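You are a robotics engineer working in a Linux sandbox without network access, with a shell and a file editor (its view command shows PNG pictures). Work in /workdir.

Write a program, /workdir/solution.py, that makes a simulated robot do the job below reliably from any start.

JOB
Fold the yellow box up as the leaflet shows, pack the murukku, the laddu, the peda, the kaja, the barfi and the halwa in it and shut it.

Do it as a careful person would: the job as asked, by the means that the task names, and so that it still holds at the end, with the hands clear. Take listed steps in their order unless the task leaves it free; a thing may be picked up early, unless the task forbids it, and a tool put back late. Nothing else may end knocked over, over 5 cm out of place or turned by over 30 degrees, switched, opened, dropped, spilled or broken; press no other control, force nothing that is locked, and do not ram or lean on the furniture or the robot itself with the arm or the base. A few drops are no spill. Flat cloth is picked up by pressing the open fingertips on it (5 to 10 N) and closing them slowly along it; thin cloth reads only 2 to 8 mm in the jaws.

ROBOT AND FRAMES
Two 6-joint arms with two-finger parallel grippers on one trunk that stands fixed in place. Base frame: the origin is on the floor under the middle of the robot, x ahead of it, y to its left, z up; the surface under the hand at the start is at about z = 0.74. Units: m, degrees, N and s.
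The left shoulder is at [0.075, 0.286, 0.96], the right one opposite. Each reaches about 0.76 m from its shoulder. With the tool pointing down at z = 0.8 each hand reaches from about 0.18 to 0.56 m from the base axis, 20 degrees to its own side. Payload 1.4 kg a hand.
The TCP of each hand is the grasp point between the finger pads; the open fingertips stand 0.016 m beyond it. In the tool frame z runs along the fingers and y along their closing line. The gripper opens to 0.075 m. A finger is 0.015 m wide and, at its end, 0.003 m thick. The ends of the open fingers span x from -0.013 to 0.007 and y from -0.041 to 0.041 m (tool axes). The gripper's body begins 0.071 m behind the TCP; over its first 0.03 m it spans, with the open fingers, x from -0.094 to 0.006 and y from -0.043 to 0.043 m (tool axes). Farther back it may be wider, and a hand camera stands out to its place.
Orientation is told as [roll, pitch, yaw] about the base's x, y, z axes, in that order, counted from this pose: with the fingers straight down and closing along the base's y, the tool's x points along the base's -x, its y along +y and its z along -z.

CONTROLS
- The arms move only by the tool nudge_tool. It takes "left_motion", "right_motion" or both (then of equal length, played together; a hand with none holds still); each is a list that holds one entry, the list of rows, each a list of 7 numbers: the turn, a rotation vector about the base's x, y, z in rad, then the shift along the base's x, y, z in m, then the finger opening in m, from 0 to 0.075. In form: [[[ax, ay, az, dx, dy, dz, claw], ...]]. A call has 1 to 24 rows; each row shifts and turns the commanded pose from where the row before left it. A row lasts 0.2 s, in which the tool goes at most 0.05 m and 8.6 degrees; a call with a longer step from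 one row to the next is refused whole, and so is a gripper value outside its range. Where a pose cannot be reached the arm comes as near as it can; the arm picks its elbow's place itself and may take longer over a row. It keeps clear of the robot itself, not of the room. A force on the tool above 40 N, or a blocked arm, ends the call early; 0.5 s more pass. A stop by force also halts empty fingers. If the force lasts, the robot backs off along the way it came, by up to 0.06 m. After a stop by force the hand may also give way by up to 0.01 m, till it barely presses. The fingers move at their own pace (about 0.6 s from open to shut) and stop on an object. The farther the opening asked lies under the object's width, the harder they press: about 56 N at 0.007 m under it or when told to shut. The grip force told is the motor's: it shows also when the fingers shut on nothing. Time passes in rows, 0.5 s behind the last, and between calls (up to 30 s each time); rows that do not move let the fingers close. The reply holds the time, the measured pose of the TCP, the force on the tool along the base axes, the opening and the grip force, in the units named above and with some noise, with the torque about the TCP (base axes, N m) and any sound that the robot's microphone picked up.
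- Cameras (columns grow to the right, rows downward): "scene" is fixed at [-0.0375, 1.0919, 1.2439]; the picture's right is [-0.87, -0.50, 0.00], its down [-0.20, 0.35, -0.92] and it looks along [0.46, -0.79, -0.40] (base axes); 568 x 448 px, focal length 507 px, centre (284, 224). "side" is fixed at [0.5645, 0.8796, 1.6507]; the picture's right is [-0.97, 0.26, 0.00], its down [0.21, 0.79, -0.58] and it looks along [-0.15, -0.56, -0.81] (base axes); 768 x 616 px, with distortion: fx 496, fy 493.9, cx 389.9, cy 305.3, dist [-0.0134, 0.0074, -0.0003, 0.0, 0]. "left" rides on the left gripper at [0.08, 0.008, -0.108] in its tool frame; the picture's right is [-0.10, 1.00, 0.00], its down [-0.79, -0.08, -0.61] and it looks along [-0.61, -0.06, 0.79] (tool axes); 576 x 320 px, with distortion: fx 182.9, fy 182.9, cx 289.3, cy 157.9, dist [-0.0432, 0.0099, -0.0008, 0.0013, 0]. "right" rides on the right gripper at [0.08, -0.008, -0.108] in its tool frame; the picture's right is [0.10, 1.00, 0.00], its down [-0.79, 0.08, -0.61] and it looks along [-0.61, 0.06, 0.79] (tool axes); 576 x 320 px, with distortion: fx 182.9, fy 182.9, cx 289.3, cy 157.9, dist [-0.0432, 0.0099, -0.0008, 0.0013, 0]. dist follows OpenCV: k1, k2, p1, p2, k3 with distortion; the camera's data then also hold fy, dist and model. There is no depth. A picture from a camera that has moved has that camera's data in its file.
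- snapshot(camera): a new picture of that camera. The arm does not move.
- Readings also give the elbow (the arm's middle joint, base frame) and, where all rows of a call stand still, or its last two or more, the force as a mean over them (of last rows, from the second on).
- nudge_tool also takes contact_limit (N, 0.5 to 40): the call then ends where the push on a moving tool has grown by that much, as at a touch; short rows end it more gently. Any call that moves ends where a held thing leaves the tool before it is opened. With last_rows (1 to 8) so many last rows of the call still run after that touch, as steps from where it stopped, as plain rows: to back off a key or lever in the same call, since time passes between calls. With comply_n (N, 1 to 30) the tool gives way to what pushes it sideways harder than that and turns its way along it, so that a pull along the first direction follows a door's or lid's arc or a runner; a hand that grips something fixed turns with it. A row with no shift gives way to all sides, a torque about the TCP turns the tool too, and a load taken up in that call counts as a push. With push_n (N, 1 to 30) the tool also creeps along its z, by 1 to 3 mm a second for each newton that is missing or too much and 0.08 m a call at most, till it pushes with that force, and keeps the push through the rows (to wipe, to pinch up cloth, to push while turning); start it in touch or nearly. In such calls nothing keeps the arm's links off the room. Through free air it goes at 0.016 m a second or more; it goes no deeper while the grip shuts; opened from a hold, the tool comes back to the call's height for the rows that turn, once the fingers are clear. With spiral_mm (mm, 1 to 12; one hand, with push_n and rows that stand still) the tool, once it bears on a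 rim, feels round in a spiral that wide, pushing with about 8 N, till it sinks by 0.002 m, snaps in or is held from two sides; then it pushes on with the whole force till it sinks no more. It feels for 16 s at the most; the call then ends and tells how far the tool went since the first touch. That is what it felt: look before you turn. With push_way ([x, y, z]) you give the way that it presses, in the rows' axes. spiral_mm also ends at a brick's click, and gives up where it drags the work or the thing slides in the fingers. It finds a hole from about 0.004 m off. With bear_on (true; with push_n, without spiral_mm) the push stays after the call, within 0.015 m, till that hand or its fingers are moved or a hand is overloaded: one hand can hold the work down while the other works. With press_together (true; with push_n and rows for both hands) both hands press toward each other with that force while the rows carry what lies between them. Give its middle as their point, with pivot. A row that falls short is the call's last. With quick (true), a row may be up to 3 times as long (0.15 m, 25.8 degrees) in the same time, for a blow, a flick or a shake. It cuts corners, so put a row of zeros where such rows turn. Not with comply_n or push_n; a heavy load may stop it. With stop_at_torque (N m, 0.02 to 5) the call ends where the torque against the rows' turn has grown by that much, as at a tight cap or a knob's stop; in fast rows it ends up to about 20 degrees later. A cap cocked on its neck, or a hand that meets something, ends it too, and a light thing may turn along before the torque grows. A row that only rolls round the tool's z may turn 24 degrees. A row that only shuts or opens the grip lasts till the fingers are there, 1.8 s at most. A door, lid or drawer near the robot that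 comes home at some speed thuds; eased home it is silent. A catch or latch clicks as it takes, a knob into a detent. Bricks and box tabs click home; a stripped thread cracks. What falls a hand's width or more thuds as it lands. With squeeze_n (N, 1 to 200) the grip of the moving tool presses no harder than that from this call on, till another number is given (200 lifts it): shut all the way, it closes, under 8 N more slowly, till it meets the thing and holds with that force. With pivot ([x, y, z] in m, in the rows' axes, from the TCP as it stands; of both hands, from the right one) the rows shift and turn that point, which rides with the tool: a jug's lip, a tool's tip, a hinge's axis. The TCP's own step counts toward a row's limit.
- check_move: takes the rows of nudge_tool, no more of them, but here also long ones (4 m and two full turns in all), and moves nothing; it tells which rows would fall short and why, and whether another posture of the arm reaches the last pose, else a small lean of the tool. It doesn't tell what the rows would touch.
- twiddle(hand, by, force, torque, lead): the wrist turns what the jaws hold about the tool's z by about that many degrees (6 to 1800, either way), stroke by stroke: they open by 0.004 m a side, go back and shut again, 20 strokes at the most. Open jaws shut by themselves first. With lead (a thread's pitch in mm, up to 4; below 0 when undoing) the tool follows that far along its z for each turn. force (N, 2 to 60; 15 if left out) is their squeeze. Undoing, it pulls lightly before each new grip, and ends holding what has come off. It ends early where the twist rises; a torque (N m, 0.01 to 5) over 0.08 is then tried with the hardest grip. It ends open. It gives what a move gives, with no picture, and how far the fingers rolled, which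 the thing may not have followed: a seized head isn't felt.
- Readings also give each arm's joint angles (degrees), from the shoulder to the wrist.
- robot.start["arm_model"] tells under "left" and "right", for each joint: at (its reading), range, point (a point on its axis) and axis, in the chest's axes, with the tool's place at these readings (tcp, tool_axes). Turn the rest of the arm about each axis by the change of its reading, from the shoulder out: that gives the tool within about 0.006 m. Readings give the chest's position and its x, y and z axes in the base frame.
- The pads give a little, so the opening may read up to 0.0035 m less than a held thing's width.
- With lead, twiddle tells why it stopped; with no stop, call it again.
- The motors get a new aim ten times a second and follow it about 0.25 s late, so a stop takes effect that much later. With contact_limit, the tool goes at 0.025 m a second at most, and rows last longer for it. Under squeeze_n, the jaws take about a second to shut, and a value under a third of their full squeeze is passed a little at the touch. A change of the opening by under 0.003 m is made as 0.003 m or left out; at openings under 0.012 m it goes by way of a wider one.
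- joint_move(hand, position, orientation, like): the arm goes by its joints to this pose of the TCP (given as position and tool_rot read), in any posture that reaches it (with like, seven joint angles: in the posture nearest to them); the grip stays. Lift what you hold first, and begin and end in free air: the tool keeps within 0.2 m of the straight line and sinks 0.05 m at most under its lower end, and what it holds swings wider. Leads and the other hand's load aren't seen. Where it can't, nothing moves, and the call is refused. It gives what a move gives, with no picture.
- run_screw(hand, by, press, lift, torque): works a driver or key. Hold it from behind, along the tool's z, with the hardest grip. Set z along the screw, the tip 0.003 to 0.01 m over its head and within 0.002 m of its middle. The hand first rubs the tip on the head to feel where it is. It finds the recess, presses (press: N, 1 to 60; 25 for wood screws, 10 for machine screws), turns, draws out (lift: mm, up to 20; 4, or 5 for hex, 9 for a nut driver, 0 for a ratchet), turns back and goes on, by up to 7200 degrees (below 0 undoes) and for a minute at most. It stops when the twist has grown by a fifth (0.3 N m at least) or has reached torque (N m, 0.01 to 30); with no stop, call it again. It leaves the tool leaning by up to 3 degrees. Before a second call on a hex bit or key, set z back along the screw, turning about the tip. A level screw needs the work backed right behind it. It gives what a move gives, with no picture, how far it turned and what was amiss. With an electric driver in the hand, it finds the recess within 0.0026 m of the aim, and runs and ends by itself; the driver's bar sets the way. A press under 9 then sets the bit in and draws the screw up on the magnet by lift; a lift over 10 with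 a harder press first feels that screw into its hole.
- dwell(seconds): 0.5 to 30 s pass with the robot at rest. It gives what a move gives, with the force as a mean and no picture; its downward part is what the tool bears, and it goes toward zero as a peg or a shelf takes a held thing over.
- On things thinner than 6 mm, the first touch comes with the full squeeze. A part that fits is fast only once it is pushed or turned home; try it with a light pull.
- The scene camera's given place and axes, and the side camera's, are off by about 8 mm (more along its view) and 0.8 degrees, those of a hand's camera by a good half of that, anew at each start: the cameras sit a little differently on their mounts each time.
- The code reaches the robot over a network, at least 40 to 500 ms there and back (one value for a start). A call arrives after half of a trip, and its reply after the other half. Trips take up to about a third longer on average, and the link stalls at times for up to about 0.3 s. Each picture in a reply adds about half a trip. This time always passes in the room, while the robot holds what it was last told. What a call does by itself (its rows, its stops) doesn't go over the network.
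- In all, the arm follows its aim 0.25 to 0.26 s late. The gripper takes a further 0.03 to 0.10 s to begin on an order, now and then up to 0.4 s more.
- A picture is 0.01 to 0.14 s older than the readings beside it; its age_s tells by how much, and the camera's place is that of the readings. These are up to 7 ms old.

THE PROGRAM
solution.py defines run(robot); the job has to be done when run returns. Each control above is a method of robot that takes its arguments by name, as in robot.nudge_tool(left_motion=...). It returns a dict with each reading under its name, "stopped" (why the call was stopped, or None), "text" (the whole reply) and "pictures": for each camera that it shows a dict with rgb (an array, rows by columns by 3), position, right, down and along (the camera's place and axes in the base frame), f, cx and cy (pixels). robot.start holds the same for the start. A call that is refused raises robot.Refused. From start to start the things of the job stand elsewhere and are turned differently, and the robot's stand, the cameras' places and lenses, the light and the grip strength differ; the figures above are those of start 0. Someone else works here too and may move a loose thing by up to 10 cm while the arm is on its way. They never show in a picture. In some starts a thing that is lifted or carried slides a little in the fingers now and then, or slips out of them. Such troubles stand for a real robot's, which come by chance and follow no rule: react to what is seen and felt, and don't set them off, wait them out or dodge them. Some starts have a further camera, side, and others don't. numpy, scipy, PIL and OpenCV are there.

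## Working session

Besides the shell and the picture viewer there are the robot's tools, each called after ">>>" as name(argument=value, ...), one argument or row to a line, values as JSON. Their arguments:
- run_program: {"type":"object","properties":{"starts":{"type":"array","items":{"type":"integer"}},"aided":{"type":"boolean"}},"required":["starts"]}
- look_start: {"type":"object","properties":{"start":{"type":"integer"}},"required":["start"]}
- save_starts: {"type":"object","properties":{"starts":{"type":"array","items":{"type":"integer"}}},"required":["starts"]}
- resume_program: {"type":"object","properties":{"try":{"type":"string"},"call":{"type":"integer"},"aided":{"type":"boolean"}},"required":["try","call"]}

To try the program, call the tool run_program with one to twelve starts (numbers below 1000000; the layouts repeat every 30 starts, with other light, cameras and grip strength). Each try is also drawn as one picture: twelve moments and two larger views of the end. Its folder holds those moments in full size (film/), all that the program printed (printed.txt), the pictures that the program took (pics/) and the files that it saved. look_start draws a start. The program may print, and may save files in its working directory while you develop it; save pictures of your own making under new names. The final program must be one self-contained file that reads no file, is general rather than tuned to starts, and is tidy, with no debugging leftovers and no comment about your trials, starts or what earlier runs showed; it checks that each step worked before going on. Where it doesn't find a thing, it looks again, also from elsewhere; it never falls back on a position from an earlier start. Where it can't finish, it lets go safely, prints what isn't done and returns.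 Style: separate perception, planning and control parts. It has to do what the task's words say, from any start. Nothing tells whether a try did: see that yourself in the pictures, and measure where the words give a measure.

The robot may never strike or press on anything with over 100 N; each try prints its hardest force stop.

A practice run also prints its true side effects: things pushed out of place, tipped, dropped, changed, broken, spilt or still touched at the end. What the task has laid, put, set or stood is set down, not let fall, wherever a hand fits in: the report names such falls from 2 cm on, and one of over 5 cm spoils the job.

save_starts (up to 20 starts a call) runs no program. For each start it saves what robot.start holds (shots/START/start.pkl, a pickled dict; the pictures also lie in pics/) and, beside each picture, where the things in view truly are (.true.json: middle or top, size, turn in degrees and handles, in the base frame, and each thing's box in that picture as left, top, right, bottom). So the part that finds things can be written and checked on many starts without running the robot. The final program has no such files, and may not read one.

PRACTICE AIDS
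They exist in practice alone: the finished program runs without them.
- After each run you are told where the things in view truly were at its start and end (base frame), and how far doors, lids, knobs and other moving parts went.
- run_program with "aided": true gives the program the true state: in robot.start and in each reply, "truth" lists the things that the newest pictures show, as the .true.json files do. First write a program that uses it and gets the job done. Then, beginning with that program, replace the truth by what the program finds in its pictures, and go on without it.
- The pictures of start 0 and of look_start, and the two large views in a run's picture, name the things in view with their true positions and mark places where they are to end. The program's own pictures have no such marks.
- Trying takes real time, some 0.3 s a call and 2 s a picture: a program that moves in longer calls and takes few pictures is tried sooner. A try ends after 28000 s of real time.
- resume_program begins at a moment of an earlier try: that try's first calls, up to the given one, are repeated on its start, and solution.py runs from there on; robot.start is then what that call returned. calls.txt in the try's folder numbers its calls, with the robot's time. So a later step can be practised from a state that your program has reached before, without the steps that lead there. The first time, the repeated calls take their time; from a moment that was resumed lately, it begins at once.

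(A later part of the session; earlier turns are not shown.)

```bash
cd /workdir; cat src/e_job.py
```

```text
# ======================================================================== the job

# Wishes for the left hand's view (the right one mirrors it): lean ahead, lean to the left, yaw and distance.
CALIBRATION = [(5, -10, -40, 0.3), (0, 0, -85, 0.24), (25, -25, -30, 0.26), (30, 0, 20, 0.3),
               (5, -25, 60, 0.25), (0, 0, 10, 0.34), (0, 15, -20, 0.22), (15, -5, -55, 0.21)]
OUTLOOKS = [(10, -12, -45, 0.28), (0, -5, -20, 0.33), (10, -25, -75, 0.3)]
# The poses that the box should have before it's worked on differ in how far ahead it lies.
NEAREST, NEAR, MIDDLE, FAR = 0.34, 0.365, 0.42, 0.445
LOWERED = {"back wall": 80.0, "lid": 56.0}


def spread(spans):
    """A doubt: all the ways in which some hinges may stand, each within its span of angles."""
    return dict(zip(spans, grid(*(np.arange(*span) for span in spans.values()))))


def about(box, names, span, step):
    return spread({name: (box.angles[name] - span, box.angles[name] + span + 1.0, step) for name in names})


class Job:
    """Takes the steps in their order, looks after each and repeats what did not work."""

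    def __init__(self, rig):
        self.rig, self.planner = rig, Planner(rig.hands)
        self.box = self.tray = None
        self.doubts = []                    # how hinges may have changed since the last look
        self.loose, self.packed = {}, {}    # poses of sweets, in the base frame and in the box's
        self.bends = {}                     # how far hinges have been overbent
        self.wary = True

    def steps(self):
        """For each step: its name, what does it, and the least angles that show it done."""
        steps = [("raise the " + name, functools.partial(self.raise_side, name), {name: 88.5}) for name in ("right side", "left side")]
        for name in ("right front ear", "left front ear", "right back ear", "left back ear"):
            steps.append(("fold the " + name, functools.partial(self.fold_ear, name), {name: 83.0}))
        return steps + [
            ("roll the front wall over", self.close_front, {"front wall": 84.0, "inner wall": 85.0}),
            ("raise the back wall", self.lift_lid, {"back wall": 28.0, "lid": 9.0}),
            ("fold the wings", self.crease_wings, {"left wing": 42.0, "right wing": 42.0}),
            ("fold the tuck flap", self.crease_tuck, {"tuck flap": 50.0}),
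            ("pack the sweets", self.pack, None),
            ("lower the lid", self.lower_lid, LOWERED),
            ("tuck the flap in", self.tuck_in, {"lid": 85.0}),
            ("press the lid home", self.press_home, None)]

    def reached(self, goal, slack=0.0):
        return all(self.box.angles[name] > least - slack for name, least in goal.items())

    def achieve(self, act, goal):
        if goal is None:
            return act()
        for failures, slack in enumerate((0.0, 0.0, 1.0, 3.0, 4.0, 5.0, 5.0)):
            if self.reached(goal, slack):
                return
            self.attempt(act, failures)
            self.look()
        if not self.reached(goal, 5.0):
            raise Failure("it did not work, though tried again and again")

    def attempt(self, act, failures):
        """Tells whether the act ran through. The more often it has failed, the more its plans are varied."""
        for hand in self.rig.hands:
            hand.variety = np.interp(failures, (0, 1, 5), (0.0, 0.1, 1.0))
        try:
            act()
            return True
        except Failure as failure:
            print("Trying again:", failure)
            self.rig.retreat()
            return False

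    # ---- looking

    def take_views(self, targets, wish):
        for hand in self.rig.hands:
            hand.grip = 0.0
        self.rig.bring(self.planner.views(self.box, targets, wish), self.planner.blocks(self.box))
        return self.rig.views()

    def survey(self):
        """Find the blank, the tray and the leaflet, and calibrate the arms."""
        views, self.box = self.rig.views(self.rig.robot.start), Box(shift(0.4, 0.1, TABLE_Z))
        for yaw in (10.0, -15.0, 30.0):
            for hand in self.rig.hands:
                hand.grip = 0.0
            self.rig.bring({hand: shift(0.32, 0.08 + 0.16 * hand.side, 0.96) @ leaning(5.0, 0.0, yaw) for hand in self.rig.hands}, [])
            views += self.rig.views()
            self.box = find_blank(views, self.box)[0]
            self.planner.furnish(leaflet=find_leaflet(views, self.box))
            views = []
            for wish in CALIBRATION:
                with contextlib.suppress(Failure):
                    views += self.take_views(apply(self.box.pose, [(0.0, 0.08, 0.0), (0.0, -0.1, 0.0)]), wish)
            (self.box, share), self.tray = find_blank(views, self.box), find_tray(views)
            note('survey', len(views), round(share, 2), np.round(find_leaflet(views, self.box), 2).tolist())  # DEV
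            if len(views) >= 10 and share > 0.85 and self.tray is not None:
                return self.planner.furnish(self.tray, find_leaflet(views, self.box))
            views = []
        raise Failure("the blank and the tray were not found")

    def look(self):
        """Find the box anew, with the angles of the hinges that are in doubt."""
        points = self.box.edges(Box.moved_by([name for doubt in self.doubts for name in doubt] or ["floor"]))[0]
        target = (self.box.pose[:3, 3] + points.mean(0)) / 2
        for *wish, distance in OUTLOOKS:
            with contextlib.suppress(Failure):
                views = self.take_views([target, target], (*wish, distance))
                found = find_box(views, self.box, self.doubts)
                found = self.judge(views, found)  # DEV
                if found:
                    tray = find_tray(views)
                    self.box, self.doubts, self.tray = found, [], self.tray if tray is None else tray
                    return self.planner.furnish(self.tray)
        raise Failure("the box was not found")

    def look_for_sweets(self):
        """Find every sweet that isn't known to be in the box, and check on those that are."""
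        found, sure = {}, set()
        box, tray = self.box.pose[:3, 3], self.tray[:3, 3]
        for targets, wish in (([box, tray], (0, 0, 0, 0.27)), ([box, tray + 0.08 * X], (10, 0, -30, 0.33)),
                              ([box, (box + tray) / 2], (0, -10, -60, 0.3)), ([(box + tray) / 2, tray], (10, 0, 20, 0.33))):
            with contextlib.suppress(Failure):
                for view in self.take_views(targets, wish):
                    for name, fit in find_sweets(view, self.box, self.tray, self.sweets()).items():
                        found[name] = min(fit, found.get(name, fit), key=lambda fit: fit[0])
            self.judge_sweets(found)  # DEV
            sure = {name for name, (doubt, _) in found.items() if doubt < 2.3}
            if len(sure | set(self.packed)) == len(SWEETS):
                break
        self.loose = {}
        for name in sure | set(found) - set(self.packed):
            self.packed.pop(name, None)
            if self.box.holds(found[name][1]):
                self.packed[name] = inverse(self.box.pose) @ found[name][1]
            else:
                self.loose[name] = found[name][1]

    def sweets(self):
        return self.loose | {name: self.box.pose @ pose for name, pose in self.packed.items()}

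    def check_box(self, views):
        """Make sure that the box has not been moved, unless it has just been looked for because of that."""
        self.wary = not (self.wary and box_has_moved(views, self.box))
        self.judge_glance(views)  # DEV
        if not self.wary:
            raise Failure("the box is not where it was")

    # ---- getting ready

    def approach(self, goals, grips=(0.0, 0.0)):
        for hand, grip in zip(goals, grips):
            hand.grip = grip
        self.rig.bring({hand: hand.parked() for hand in self.rig.hands} | goals, self.planner.blocks(self.box))
        self.check_box([self.rig.view(hand) for hand in goals])

    def hover(self, plan, height=0.06):
        self.approach({hand: shift(z=height) @ path[0] for hand, path in plan.items()})

    def move_box(self, target):
        """Carry the box by its sides once the ears brace them; until then, slide it."""
        if min(self.box.angles[name] for name in Box.PANELS if "ear" in name) > 50.0:
            plan = self.planner.carry(self.box, target)
            self.hover(plan, 0.04)
            self.doubts = [spread({name + " side": (76, 104, 3)}) for name in HANDS]
            carry(self.rig, self.box, target, plan)
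        else:
            plan = self.planner.slide(self.box, target)
            self.hover(plan)
            slide(self.rig, self.box, target, plan)
        self.box = self.box.at(target)

    def station(self, x, planning, *details, reluctance=1.8):
        """Have the box lie about this far ahead, at a pose for which the step can be planned, and give that plan."""
        for moves in range(1, 5):
            pose, plan = first_plan(self.planner.places(self.box, x, reluctance * moves), lambda pose: planning(self.box.at(pose), *details))
            if pose is self.box.pose:
                return plan
            self.move_box(pose)
            self.look()
        raise Failure("the box does not come to lie where the hands have room")

    def overbend(self, name, first, rest):
        """How far to bend a hinge for it to come to this rest, going by where it came to rest the last time."""
        short = rest - self.box.angles[name]
        self.bends[name] = min(self.bends.get(name, first) + (short < 25.0) * np.clip(short / 0.6, 0.0, 10.0), first + 16.0)
        return self.bends[name]

    # ---- the steps

    def raise_side(self, name):
        plan = self.station(NEAR, self.planner.raise_side, name)
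        self.hover(plan, 0.06 + 0.04 * (self.box.angles[name] > 30.0))
        ears = [name.replace("side", end) for end in ("front ear", "back ear")]
        bend = self.overbend(name, 156.0, 92.0)
        box, self.box = self.box, self.box.folded({name: 92.0})
        self.doubts = [spread({name: (0, 110, 3)})] + [spread({ear: (-52, 20, 4)}) for ear in ears]
        raise_side(self.rig, box, name, bend, plan)

    def fold_ear(self, name):
        last = self.overbend(name, 160.0, 89.0)
        plan = self.station(MIDDLE if "front" in name else NEAR, self.planner.fold_ear, name, last)
        self.hover(plan)
        box, self.box = self.box, self.box.folded({name: sprung(last)})
        self.doubts = [spread({Box.PARENT[name]: (66, 112, 3)}), spread({name: (-50, 130, 3)})]
        fold_ear(self.rig, box, name, last, plan)

    def close_front(self):
        if self.box.angles["front wall"] < 12.0:
            plan = self.station(FAR, self.planner.tip_over)
            self.approach({hand: path[0] @ shift(z=-0.06) for hand, path in plan.items()}, [0.034])
            self.box = self.box.folded({"front wall": 21.0})
            self.doubts = [spread({"front wall": (0, 50, 2)})] + [spread({name + " side": (70, 104, 3)}) for name in HANDS]
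            tip_over(self.rig, plan)
            self.look()
        if not self.reached({"front wall": 12.0}):
            raise Failure("the front wall still lies flat")
        if not self.reached({"left side": 89.0, "right side": 89.0}):
            self.move_box(self.box.pose)
            self.look()
        plan = self.station(FAR, self.planner.roll_front)
        self.hover(plan)
        self.doubts = [spread({"front wall": (0, 92, 5), "wall top": (0, 80, 15), "inner wall": (0, 105, 20)})]
        self.rig.clicks = 0
        try:
            roll_front(self.rig, self.box, plan)
        finally:
            if self.rig.clicks > 1:
                self.box = self.box.folded(Box.LATCHED)
                self.doubts = [spread({name + " back ear": (60, 110, 3)}) for name in HANDS]

    def lift_lid(self):
        for name in ("right back ear", "left back ear"):
            if not self.reached({name: 80.0}):
                self.fold_ear(name)
                self.look()
        target, plan = first_plan(self.planner.places(self.box, NEAR, 0.0), functools.partial(self.planner.lift_lid, self.box))
        _, helper = plan
        self.approach({helper: plan[helper][0] @ shift(z=-0.06)}, [0.04])
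        box, self.box = self.box.at(target), self.box.at(target).folded({"back wall": 40.0, "lid": 17.0})
        self.doubts = [spread({"back wall": (0, 70, 3), "lid": (0, 40, 5)})]
        lift_lid(self.rig, box, plan, self.planner.blocks(box.at(tilted(target, 17.0))))

    def crease_wings(self):
        plan = self.station(NEAREST, self.planner.crease_wings)
        self.approach({hand: path[0] for hand, path in plan.items()}, [BITE[0], BITE[0]])
        self.box = self.box.folded({"left wing": 56.0, "right wing": 56.0})
        self.doubts = [about(self.box, ("back wall", "lid"), 9, 3)] + [spread({name + " wing": (0, 100, 5)}) for name in HANDS]
        bite(self.rig, plan)

    def crease_tuck(self):
        plan = self.station(NEAREST, self.planner.crease_tuck, reluctance=3.0)
        self.approach({hand: path[0] for hand, path in plan.items()}, [BITE[0], 0.04])
        self.box = self.box.folded({"tuck flap": 65.0})
        self.doubts = [about(self.box, ("back wall", "lid"), 9, 3), spread({"tuck flap": (0, 110, 5)})]
        crease_tuck(self.rig, plan)

    def pack(self):
        self.look_for_sweets()
        failures = 0
        for _ in range(4 * len(SWEETS)):
            if self.loose and failures < 7:
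                failures = 0 if self.attempt(self.pack_next, failures) else failures + 1
                if failures or not self.loose:
                    self.look()
                    self.look_for_sweets()
        if len(self.packed) < len(SWEETS):
            raise Failure("not in the box: " + ", ".join(name for name in SWEETS if name not in self.packed))

    def pack_next(self):
        rig, name = self.rig, next(name for name in SWEETS if name in self.loose)
        (hand, path), = self.station(NEAREST, self.planner.pack, self.loose, self.packed, reluctance=4.0).items()
        hand.grip = min(SWEETS[name][0] + 0.026, WIDE)
        rig.bring({rig.other(hand): rig.other(hand).parked(), hand: path[0]}, self.planner.blocks(self.box))
        found = find_sweets(rig.view(hand), self.box, self.tray, self.sweets())
        self.judge_sweets({n: found[n] for n in found if n == name})  # DEV
        take = correction(name, self.loose[name], found.get(name)) @ path[:3]
        pick(rig, hand, take)
        try:
            card = [block.grown(0.018) for block in panel_blocks(self.box)] + [Block(self.box.pose, [-0.1, -0.11, 0.0], [0.1, 0.11, 0.06])]
            rig.bring({hand: path[3]}, self.planner.blocks() + card, GENTLE)
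            self.check_box([rig.view(hand)])
        except Failure:
            if hand.holding():
                rig.bring({hand: take[0]}, self.planner.blocks(self.box), GENTLE)
                put(rig, hand, take)
            raise
        if not hand.holding():
            raise Failure(f"the {name} is not in the fingers")
        put(rig, hand, path[3:])
        self.packed[name] = inverse(self.box.pose) @ path[5] @ inverse(path[2]) @ self.loose.pop(name)

    def doubt_lid(self):
        totals = np.arange(181.0, 40.0, -3.0)
        wall = np.interp(totals, (40.0, 95.0, 135.0), (28.0, 65.0, 89.5))
        self.doubts = [{"back wall": wall, "lid": totals - wall, "tuck flap": np.where(totals > 170.0, 90.0, 63.0)}]
        self.doubts += [spread({name + " wing": (89, 0, -42)}) for name in HANDS]

    def lower_lid(self):
        plan = self.station(NEAREST, self.planner.lower_lid, reluctance=3.0)
        self.hover(plan, 0.04)
        box, self.box = self.box, self.box.folded({"back wall": 89.0, "lid": 68.0, "left wing": 89.0, "right wing": 89.0})
        self.doubt_lid()
        lower_lid(self.rig, box, plan)

    def tuck_in(self):
        self.achieve(self.lower_lid, LOWERED)
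        plan = self.station(NEAREST, self.planner.tuck_in, reluctance=4.0)
        (worker, path), (helper, stops) = plan.items()
        self.approach({worker: path[0], helper: shift(z=0.06) @ stops[0]}, [0.036, 0.0])
        self.box = self.box.folded({"lid": 90.0, "tuck flap": 90.0})
        self.doubt_lid()
        tuck_in(self.rig, self.box, plan)

    def press_lid(self):
        plan = self.station(NEAREST, self.planner.press_lid, reluctance=20.0)
        self.hover(plan)
        press_lid(self.rig, plan)

    def press_home(self):
        for failures in range(4):
            pressed = self.attempt(self.press_lid, failures)
            self.doubt_lid()
            self.look()
            if pressed and self.reached({"lid": 87.0, "left wing": 80.0, "right wing": 80.0}):
                return
        raise Failure("the lid does not stay shut")


def run(robot):
    job = Job(Rig(robot))
    steps = [("find the things", job.survey, None)] + job.steps()
    for number, (_, act, goal) in enumerate(steps):
        try:
            job.achieve(act, goal)
        except (Failure, robot.Refused) as failure:
            print(f"Not done: {', '.join(task for task, _, _ in steps[number:])} ({failure}).")
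            job.rig.retreat()
            break
    else:
        print("The box is folded, packed and shut.")
    with contextlib.suppress(Failure):
        job.rig.bring({hand: hand.parked() for hand in job.rig.hands}, job.planner.blocks(job.box))
```

```bash
cd /workdir; cat src/d_control.py
```

```text
# ======================================================================== control

FIRM, GENTLE = 45.0, 3.5    # N with which the jaws squeeze card and sweets


class Hand:
    """One arm: turns wanted true poses into rows of nudge_tool, making up for the joints' friction."""

    def __init__(self, name, start):
        chest = shift(*start["chest position"])
        chest[:3, :3] = Rotation.from_matrix(np.array(start["chest axes"], float).T).as_matrix()
        self.name, self.side = name, side_of(name)
        self.arm = Arm(start["arm_model"][name], chest)
        self.way = np.zeros(6)                                     # the way each joint last turned
        self.run = np.zeros(6)                                     # and how far it has come that way
        self.lags = []                                             # drag terms and lags seen in free air
        self.touches = [0.0]                                       # by how much the fingertips stood lower than thought
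        self.variety = 0.0                                         # how much chance counts in its plans; grows with failures
        self.read(start)
        self.arm.eye = inverse(self.arm.chain(self.q)[0]) @ told_pose(start["pictures"][name])
        self.grip = float(np.clip(self.opening, 0.0, WIDE))
        self.restart()

    def restart(self):
        """Take the measured pose as the commanded one, as the robot does after a stop."""
        self.adrift = True
        self.aim = self.command = self.q                           # joint angles last wanted and commanded
        self.push = np.zeros(3)                                    # force last wanted
        self.sent = self.arm.chain(self.q)[0] @ shift(z=-TIP)      # pose last commanded
        self.rows = []

    def read(self, reply):
        tcp = shift(*reply[self.name + "_position"])
        tcp[:3, :3] = Rotation.from_euler("xyz", reply[self.name + "_tool_rot"], degrees=True).as_matrix()
        self.q = self.arm.angles(tcp @ DOWN @ shift(z=TIP))
        self.opening, self.joints = reply[self.name + "_grip_width"], reply[self.name + "_joint angles"]
        self.force = np.array(reply[self.name + "_force"], float)

    def pose(self):
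        """Where the fingertips are, with the links bent by what the motors' lag says they push."""
        lag = self.command - self.q
        band = [self.arm.drag_terms(self.q, np.full(6, way), self.push) @ self.arm.drag for way in (-1.0, 1.0)]
        torques = Arm.STIFFNESS * np.radians(lag - np.clip(lag, *band))
        return self.arm.pose(self.q - Arm.SAG * torques, self.way)

    def learn_drag(self):
        """After a move in free air, refit the friction to how far the joints trail."""
        terms = self.arm.drag_terms(self.q, self.way, self.push)
        self.lags += list(np.c_[terms, self.command - self.q - terms @ Arm.DRAG_MEAN][np.abs(self.run) > 2.0])
        if self.lags:
            terms, lags = np.array(self.lags)[:, :-1] * Arm.DRAG_SPREAD, np.clip(np.array(self.lags)[:, -1], -2.0, 2.0)
            self.arm.drag = Arm.DRAG_MEAN + Arm.DRAG_SPREAD * np.linalg.solve(terms.T @ terms + 0.1 * np.eye(13), terms.T @ lags)

    def learn_height(self, pose):
        """While the fingertips stand on something, at this pose's height, correct the height of the arm but not of its camera."""
        before = np.median(self.touches)
        self.touches += [np.clip(before + self.tip()[2] - pose[2, 3], -0.006, 0.006)] * 2
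        self.arm.errors = self.arm.errors - (np.median(self.touches) - before) * np.isin(np.arange(17), (8, 13))
        note('touch', self.name[0], round(self.touches[-1] * 1000, 1), 'tilt', round(np.degrees(np.arccos(-pose[2, 2]))))  # DEV

    def tip(self):
        return self.pose()[:3, 3]

    def holding(self):
        return self.grip == 0.0 and self.opening > 0.002

    def goal(self):
        return self.arm.pose(self.aim)

    def postures(self):
        return Postures(self.arm, self.aim, self.grip, self.push)

    def add_row(self, q, push):
        """Queue the row that takes the joints to q while the fingertips push with that force."""
        self.way = np.clip(self.way + (q - self.aim + 0.2 * self.arm.give(q, push - self.push)) / 0.06, -1.0, 1.0)
        self.run = np.where(self.run * self.way >= np.abs(self.run), self.run, 0.0) + q - self.aim
        self.command = np.clip(q + self.arm.drag_terms(q, self.way, push) @ self.arm.drag + self.arm.give(q, push),
                               self.arm.limits[:, 0] + 1.2, self.arm.limits[:, 1] - 1.2)
        tcp = self.arm.chain(self.command)[0] @ shift(z=-TIP)
        self.rows.append([*np.radians(turn_between(self.sent, tcp)), *(tcp - self.sent)[:3, 3], self.grip])
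        self.aim, self.sent, self.push = q, tcp, push

    def to(self, pose=None, grip=None, force=np.zeros(3), step=0.03, rows=1):
        """Queue a straight move to a pose, during which the push changes evenly to the one given."""
        poses = between(self.goal(), self.goal() if pose is None else pose, step)
        path = np.vstack([self.aim, self.aim if pose is None else self.arm.solve(poses)]).clip(*self.arm.limits.T)
        before, opening, count = self.push, self.grip, max(rows, len(poses))
        for part in np.arange(1, count + 1) / count:
            if grip is not None:
                self.grip = float(grip if pose is None else opening * (1.0 - part) + grip * part)
            q = np.array([np.interp(part, np.linspace(0.0, 1.0, len(path)), angles) for angles in path.T])
            self.add_row(q, before + (force - before) * part)
        return self

    def rise(self, height):
        return self.to(shift(z=height) @ self.goal(), step=0.015)

    def back_off(self):
        return self.to(self.goal() @ shift(z=-0.06), step=0.015)

    def parked(self):
        return shift(0.29, 0.38 * self.side, 0.95) @ leaning(15.0, 0.0, 20.0 * self.side)

    def swing(self, way):
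        """Queue a move by the joints through these postures."""
        for q in way:
            count = max(np.abs(q - self.aim).max() / 7.0, norm((self.arm.pose(q) - self.goal())[:3, 3]) / 0.035)
            for step in np.linspace(self.aim, q, int(np.ceil(count - 0.01)) + 1)[1:]:
                self.add_row(step, np.zeros(3))
        return self


class Rig:
    """The robot: both hands and their cameras."""

    def __init__(self, robot):
        self.robot = robot
        self.hands = [Hand(name, robot.start) for name in HANDS]
        self.clicks = 0

    def other(self, hand):
        return self.hands[hand is self.hands[0]]

    def view(self, hand, reply=None):
        picture = (reply or self.robot.snapshot(camera=hand.name))["pictures"][hand.name]
        return View(picture, hand.arm, hand.way, hand.opening, self.other(hand).postures().true)

    def views(self, reply=None):
        return [self.view(hand, reply) for hand in self.hands]

    def play(self, rest=1, squeeze=FIRM):
        """Run the queued rows of one or both hands together, followed by some rows at rest."""
        moving = [hand for hand in self.hands if hand.rows]
        count = max(len(hand.rows) for hand in moving) + rest
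        table = np.array([hand.rows + [[0.0] * 6 + [hand.grip]] * (count - len(hand.rows)) for hand in moving])
        splits = np.ceil(np.maximum(norm(table[..., :3]) / 0.148, norm(table[..., 3:6]) / 0.049).max(0) + 1e-9)
        table[..., :6] /= splits[:, None]
        table = np.repeat(table, splits.astype(int), axis=1)
        for first in range(0, table.shape[1], 24):
            motions = {hand.name + "_motion": [part[first:first + 24].tolist()] for hand, part in zip(moving, table)}
            reply = self.robot.nudge_tool(**motions, squeeze_n=squeeze)
            self.clicks += str(reply.get("heard")).count("click")
            if reply.get("heard"): note('heard', reply["heard"])  # DEV
            for hand in self.hands:
                hand.rows = []
                hand.read(reply)
            short = [key for key in reply if "out of reach" in key]
            if reply["stopped"] or short:
                settled = self.robot.dwell(seconds=1.0)
                for hand in self.hands:
                    hand.read(settled)
                    if reply["stopped"] or hand.name in str(short) or first + 24 < table.shape[1]:
                        hand.restart()
                raise Failure(f"the move was stopped: {reply['stopped'] or reply[short[0]]}")

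    def anchor(self, hand):
        """Rows are steps from the commanded pose, so after a stop that pose has to be set anew."""
        orientation = Rotation.from_matrix((hand.sent @ DOWN)[:3, :3]).as_euler("xyz", degrees=True)
        with contextlib.suppress(self.robot.Refused):
            reply = self.robot.joint_move(hand=hand.name, position=hand.sent[:3, 3].tolist(), orientation=orientation.tolist(), like=hand.joints)
            note('anchor', hand.name, reply['text'][:100].replace('\n', ' '))  # DEV
            hand.read(reply)
            hand.adrift = bool(reply["stopped"])

    def bring(self, goals, blocks, squeeze=FIRM):
        """Take the hands through free air to their poses."""
        for hand in self.hands:
            if hand.adrift:
                self.anchor(hand)
        for ways in plan_moves(self.hands, goals, blocks):
            for hand, way in ways.items():
                hand.swing(way).to(rows=1 if abs(hand.grip - hand.opening) < 0.005 else max(1, 5 - len(hand.rows)))
            self.play(0, squeeze)
            for hand in ways:
                hand.learn_drag()

    def retreat(self):
        """Stop pushing, let go and draw the hands back from the work, and apart if they are in each other's way."""
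        for hand in self.hands:
            hand.to(hand.pose(), rows=2)
            if hand.opening > 0.001:
                hand.to(grip=np.clip(hand.opening + 0.02, 0.055, WIDE), rows=4)
        with contextlib.suppress(Failure):
            self.play()
        waiting = [hand for hand in self.hands if hand.tip()[2] < TABLE_Z + 0.2]
        for apart, hand in itertools.product((0.0, 0.02, 0.04), self.hands):
            if hand in waiting:
                with contextlib.suppress(Failure):
                    hand.to(shift(0.0, apart * hand.side, apart) @ hand.goal() @ shift(z=apart - 0.06), step=0.015)
                    self.play()
                    waiting.remove(hand)


def follow(rig, hand, stroke, push, most, step):
    """Push a flap along a stroke, feeling out the force that it takes. Gives the index that was reached."""
    points = stroke.poses[:, :3, 3]
    along = np.r_[0.0, np.cumsum(norm(np.diff(points, axis=0)))]
    reached = aim = stalls = 0
    for _ in range(int(3 * along[-1] / step) + 6):
        if along[reached] > along[-1] - 0.003 or stalls > 1:
            break
        aim = np.clip(np.searchsorted(along, along[reached] + step), aim, len(points) - 1)
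        hand.to(stroke.poses[aim], stroke.grips[aim], stroke.forces[aim] + push * stroke.ways[aim], rows=3)
        rig.tag = f'{aim}/{len(points) - 1} t{push:.1f}'  # DEV
        rig.play()
        off = norm(points - hand.tip())
        if off.min() > 0.025:
            break
        stalls = stalls + (push >= most) if along[off.argmin()] < along[reached] + 0.002 else 0
        reached = off.argmin()
        push = np.clip(push + 130.0 * (along[aim] - along[reached]), 0.0, most)
    return reached


def bent_to(box, name, hand):
    """The angle of a flap on whose outer face the shut fingers press."""
    corners = apply(inverse(box.frame(name, 0.0)) @ hand.pose(), [(x, y, 0.0) for x in (-0.006, 0.006) for y in (-0.004, 0.004)])
    return (bearing(corners[:, 0], corners[:, 2]) + np.degrees(CARD / 2 / norm(corners[:, ::2]))).max()


def stand(rig, poses):
    """Set shut fingers down on the card or the table."""
    for hand, pose in poses.items():
        hand.to(shift(z=0.012) @ pose, rows=3).to(pose, rows=4).to(force=-7.0 * Z, rows=4)
    rig.play()
    for hand, pose in poses.items():
        hand.learn_height(pose)


def hold_down(rig, helper, pose):
    stand(rig, {helper: pose})
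    helper.to(pose, force=-HOLD * Z, rows=3)
    rig.play(0)


def let_go(rig, helper):
    helper.to(force=-5.0 * Z, rows=2).to(rows=2).rise(0.06)
    rig.play()


def slide(rig, box, target, plan):
    stand(rig, {hand: first for hand, (first, _) in plan.items()})
    for (hand, (first, last)), move in itertools.product(plan.items(), between(box.pose, target, 0.008, 2.0) @ inverse(box.pose)):
        hand.to(move @ first, force=2.6 * unit((last - first)[:3, 3]) - 7.0 * Z)
    for _ in range(4):
        rig.play()
        short = {hand: (last[:3, 3] - hand.tip()) * [1, 1, 0] for hand, (_, last) in plan.items()}
        if max(map(norm, short.values())) < 0.005:
            break
        for hand in plan:
            hand.to(force=hand.push + 150.0 * short[hand], rows=3)
    else:
        rig.play()
    for hand in plan:
        hand.to(force=-7.0 * Z, rows=3).to(rows=2).rise(0.07)
    rig.play()


def carry(rig, box, target, plan):
    """Squeeze the sides upright between both hands and move the box along the table."""
    for hand, (aside, touch, _, _) in plan.items():
        squeeze = 3.5 * unit((touch - aside)[:3, 3])
        hand.to(aside, step=0.015).to(touch, rows=4).to(force=squeeze, rows=3)
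        for move in between(box.pose, target, 0.012, 3.0) @ inverse(box.pose):
            hand.to(move @ touch, force=squeeze)
    rig.play()
    for hand, (_, _, touch, aside) in plan.items():
        hand.to(touch, rows=3).to(aside, rows=3).rise(0.05)
    rig.play()


def crease_side(rig, box, name, hand, stroke, bend):
    """Press a side that leans far over down to this angle."""
    for push in np.arange(7.0, 24.0, 1.2):
        if bent_to(box, name, hand) > bend or hand.force[2] > 21.0:
            break
        hand.to(stroke.poses[-1], force=push * stroke.ways[-1], rows=2)
        rig.tag = f'{bent_to(box, name, hand):.0f} crease {push:.1f}'  # DEV
        rig.play()
    note('bent', round(bent_to(box, name, hand)), 'for', round(bend))  # DEV


def raise_side(rig, box, name, bend, plan):
    """Ratchet a side up by its edge, then bend it so far over that it springs back to upright."""
    (worker, path), (helper, (hold,)) = plan.items()
    stand(rig, {worker: path[0], helper: hold})
    level = shift(z=np.clip(worker.tip()[2] - path[0, 2, 3], -0.003, 0.003))
    box, path = box.at(level @ box.pose), level @ path
    out, first = box.frame(name, 0.0)[:3, 0], max(0.0, box.angles[name] - 2.0)
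    for _ in range(6):
        last = 32.0 + 2.6 * first if first < 17.0 else 125.0 if first < 55.0 else 150.0
        poses, _, forces, _ = stroke = side_stroke(box, name, path[3 if first < 4.0 else -1], first, last)
        seat, *rocks = path[1:4] if first < 4.0 else poses[:1]
        down = -np.interp(first, (12.0, 20.0), (5.0, 0.0)) * Z
        worker.to(shift(*(0.006 * out)) @ seat, force=down, step=0.008, rows=3).to(seat, force=down, rows=3)
        helper.to(hold, force=-PIN * Z, rows=len(worker.rows)).to(force=forces[0] * [-0.65, -0.65, 0.0] - PIN * Z, rows=6)
        worker.to(force=forces[0] + down, rows=6)
        if rocks: rig.play()  # DEV
        for pose in rocks:
            worker.to(force=forces[0] + down / 2, rows=2).to(pose, force=worker.push, rows=8)
            rig.play()  # DEV
        worker.to(force=worker.push)  # DEV
        rig.play()
        slid = out @ (seat[:3, 3] - worker.tip()) - 0.003
        if slid > 0.022:
            break
        if slid > 0.003 and first < 30.0:
            box, path, poses[:] = box.at(shift(*(-slid * out)) @ box.pose), shift(*(-slid * out)) @ path, shift(*(-slid * out)) @ poses
        reached = follow(rig, worker, stroke, *((5.0, 9.0, 0.01) if last < 90.0 else (5.0, 7.0, 0.014)))
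        if first + reached > 128.0:
            crease_side(rig, box, name, worker, stroke, bend)
        for k in range(reached, max(0, int(80.0 - first)), -14):
            worker.to(poses[k])
        worker.to(placed(poses[0], [*(poses[0, :2, 3] + 0.016 * out[:2]), max(worker.goal()[2, 3], worker.tip()[2])]), rows=5)
        helper.to(force=-HOLD * Z, rows=4)
        rig.play()
        if not first + 3.0 < sprung(first + reached) < 69.0:
            break
        first = sprung(first + reached)
    worker.rise(0.04)
    let_go(rig, helper)


def fold_ear(rig, box, name, last, plan):
    (worker, path), (helper, (hold,)) = plan.items()
    hold_down(rig, helper, hold)
    worker.to(path[0], step=0.012)
    reached = follow(rig, worker, ear_stroke(box, name, path, ear_angles(box, name, last)), 1.5, 4.0, 0.022)
    for k in np.linspace(reached, max(0, reached - 20), 5).astype(int):
        worker.to(path[k])
    worker.rise(0.065)
    rig.play()
    let_go(rig, helper)


def tip_over(rig, plan):
    (hand, path), = plan.items()
    hand.to(path[0], step=0.012).to(rows=1).to(grip=0.0, rows=5).to(force=-6.0 * Z, rows=2)
    for pose in path[1:]:
        hand.to(pose, force=-6.0 * Z, rows=2)
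    rig.play(squeeze=25.0)
    for pose in path[-2::-1]:
        hand.to(pose, force=-4.0 * Z)
    hand.to(rows=3).to(grip=0.034, rows=3).back_off()
    rig.play(squeeze=25.0)


def roll_front(rig, box, plan):
    """Raise the front wall by its free edge, roll that over the ears and pinch it home."""
    (worker, path), (helper, (hold,)) = plan.items()
    depth = min(0.108 * np.sin(np.radians(box.angles["front wall"])), 0.016)
    poses, _, forces, grips = stroke = front_stroke(box, path[0], front_keys(box), depth)
    aside = shift(*(-0.012 * box.pose[:3, 0])) @ poses[0]
    hold_down(rig, helper, hold)
    worker.to(aside, grips[0], step=0.01).to(rows=1).to(poses[0], force=forces[0] / 2, rows=2).to(force=forces[0], rows=3)
    helper.to(force=forces[0] * [-0.4, -0.4, 0.0] - HOLD * Z, rows=len(worker.rows))
    rig.play()
    reached = follow(rig, worker, stroke, 2.0, 4.5, 0.015)
    if reached > len(poses) - 25:
        pinch_home(rig, box, worker)
    else:
        for k in range(reached, -1, -15):
            worker.to(poses[k], grips[k])
        worker.to(aside).rise(0.04)
    helper.to(force=-HOLD * Z, rows=4)
    rig.play()
    let_go(rig, helper)


def pinch_home(rig, box, hand):
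    """Squeeze the two walls together and rock them, which lifts the tabs over the floor into their slots."""
    upright = inverse(box.pose) @ hand.goal()

    def at(u, lean):
        return box.pose @ placed(turn(-Y, lean) @ upright, [u, upright[1, 3], 0.011])

    hand.to(at(-0.077, 0.0), 0.03, -4.0 * Z, rows=4).to(force=-4.0 * Z, rows=2).to(at(-0.081, 0.0), 0.0, -2.0 * Z, rows=5)
    rig.play(3, 16.0)
    for ahead, squeeze in ((8.0, 50.0), (12.0, 60.0)):
        for u, lean, force in ((-0.081, ahead, 30.0), (-0.083, 0.0, squeeze), (-0.083, -6.0, squeeze)):
            hand.to(at(u, lean), rows=5)
            rig.play(2, force)
        if rig.clicks > 1:
            break
    hand.to(at(-0.083, 0.0), rows=2).to(grip=0.016, rows=3).to(grip=0.06, rows=4).rise(0.07)


def lift_lid(rig, box, plan, blocks):
    """Draw the box to its pose, tilt it, put a finger under a wing and swing the lid up with the back wall."""
    (worker, path), (helper, (pinch, flat, raised)) = plan.items()
    helper.to(pinch, step=0.012).to(rows=1).to(grip=0.0, rows=6).to(flat, step=0.015).to(raised, rows=5)
    rig.play()
    rig.bring({worker: path[0]}, blocks)
    worker.to(path[1], step=0.012)
    rig.play()
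    helper.to(tilted(box.pose, -3.0) @ inverse(box.pose) @ flat, force=-3.0 * Z, rows=6)
    rig.play()
    stroke = lid_stroke(box, path[1], worker.side, np.arange(23.0, 133.5))
    for k in range(follow(rig, worker, stroke, 2.5, 4.0, 0.045), 10, -8):
        worker.to(stroke.poses[k])
    worker.back_off()
    rig.play()
    helper.to(flat, rows=4).to(grip=0.04, rows=3).back_off()
    rig.play()


def bite(rig, plan):
    for part in (range(1, 2), range(2, 4), range(4, 8), range(8, 12)):
        for (hand, path), k in itertools.product(plan.items(), part):
            hand.to(path[k], BITE[k], rows=4)
        rig.play(2, 35.0)


def crease_tuck(rig, plan):
    (worker, path), (helper, (_, pinch)) = plan.items()
    helper.to(pinch, step=0.012).to(rows=1).to(grip=0.0, rows=6)
    rig.play()
    bite(rig, {worker: path})
    helper.to(grip=0.04, rows=3).back_off()
    rig.play()


def pick(rig, hand, path):
    above, near, take = path
    hand.to(near).to(take, step=0.008).to(rows=1).to(grip=0.0, rows=2)
    rig.play(squeeze=GENTLE)
    hand.to(above, step=0.015)
    rig.play(squeeze=GENTLE)


def put(rig, hand, path):
    above, near, place = path
    hand.to(near, step=0.018).to(shift(z=-0.001) @ place, step=0.008)
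    rig.play(squeeze=GENTLE)
    hand.to(grip=min(hand.opening + 0.012, WIDE), rows=2).to(above, step=0.015)
    rig.play(squeeze=GENTLE)


def lower_lid(rig, box, plan):
    """Squeeze the wings in between two fingertips and swing the lid down until they stick inside the sides."""
    strokes, squeeze = {hand: wing_stroke(box, hand.side, 0.0, 0.0)[0] for hand in plan}, 5.5
    for part in ([0, 1], [2], [3], [3], [4, 5, 6, 7], [8, 9, 10], [11, 12, 13], [14, 15], [16, 17, 18]):
        for (hand, path), k in itertools.product(plan.items(), part):
            hand.to(path[k], force=strokes[hand].forces[k] + squeeze * strokes[hand].ways[k], rows=3)
        rig.tag = f'{part[-1]} s{squeeze:.1f}'  # DEV
        rig.play()
        if part[-1] > 2:
            short = sum(strokes[hand].ways[-1] @ (path[part[-1], :3, 3] - hand.tip()) for hand, path in plan.items())
            squeeze = np.clip(squeeze + 120.0 * short, 3.0, 9.0)
    for hand, path in plan.items():
        hand.to(rows=4).to(shift(*(-0.025 * strokes[hand].ways[-1])) @ path[-1], rows=3).rise(0.05)
    rig.play()


def tuck_in(rig, box, plan):
    (worker, path), (helper, (behind, stop)) = plan.items()
    helper.to(behind, step=0.015).to(stop, rows=3)
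    rig.play()
    for pose, (*_, push, press) in zip(path[1:], TUCK[1:]):
        if worker.opening > worker.grip + 0.0015:
            worker.grip += 0.004
        worker.to(pose, force=push * box.pose[:3, 0] - press * Z, rows=3)
        helper.to(force=-0.8 * push * box.pose[:3, 0], rows=3)
        rig.play()
    helper.to(rows=2).to(behind, rows=2).rise(0.06)
    worker.to(grip=worker.grip + 0.006, force=worker.push, rows=3).to(rows=3).rise(0.06)
    rig.play()


def press_lid(rig, plan):
    for hand, (pose,) in plan.items():
        hand.to(pose, step=0.012).to(force=-7.0 * Z, rows=4).to(force=-7.0 * Z, rows=3).to(rows=3).rise(0.06)
    rig.play()
```

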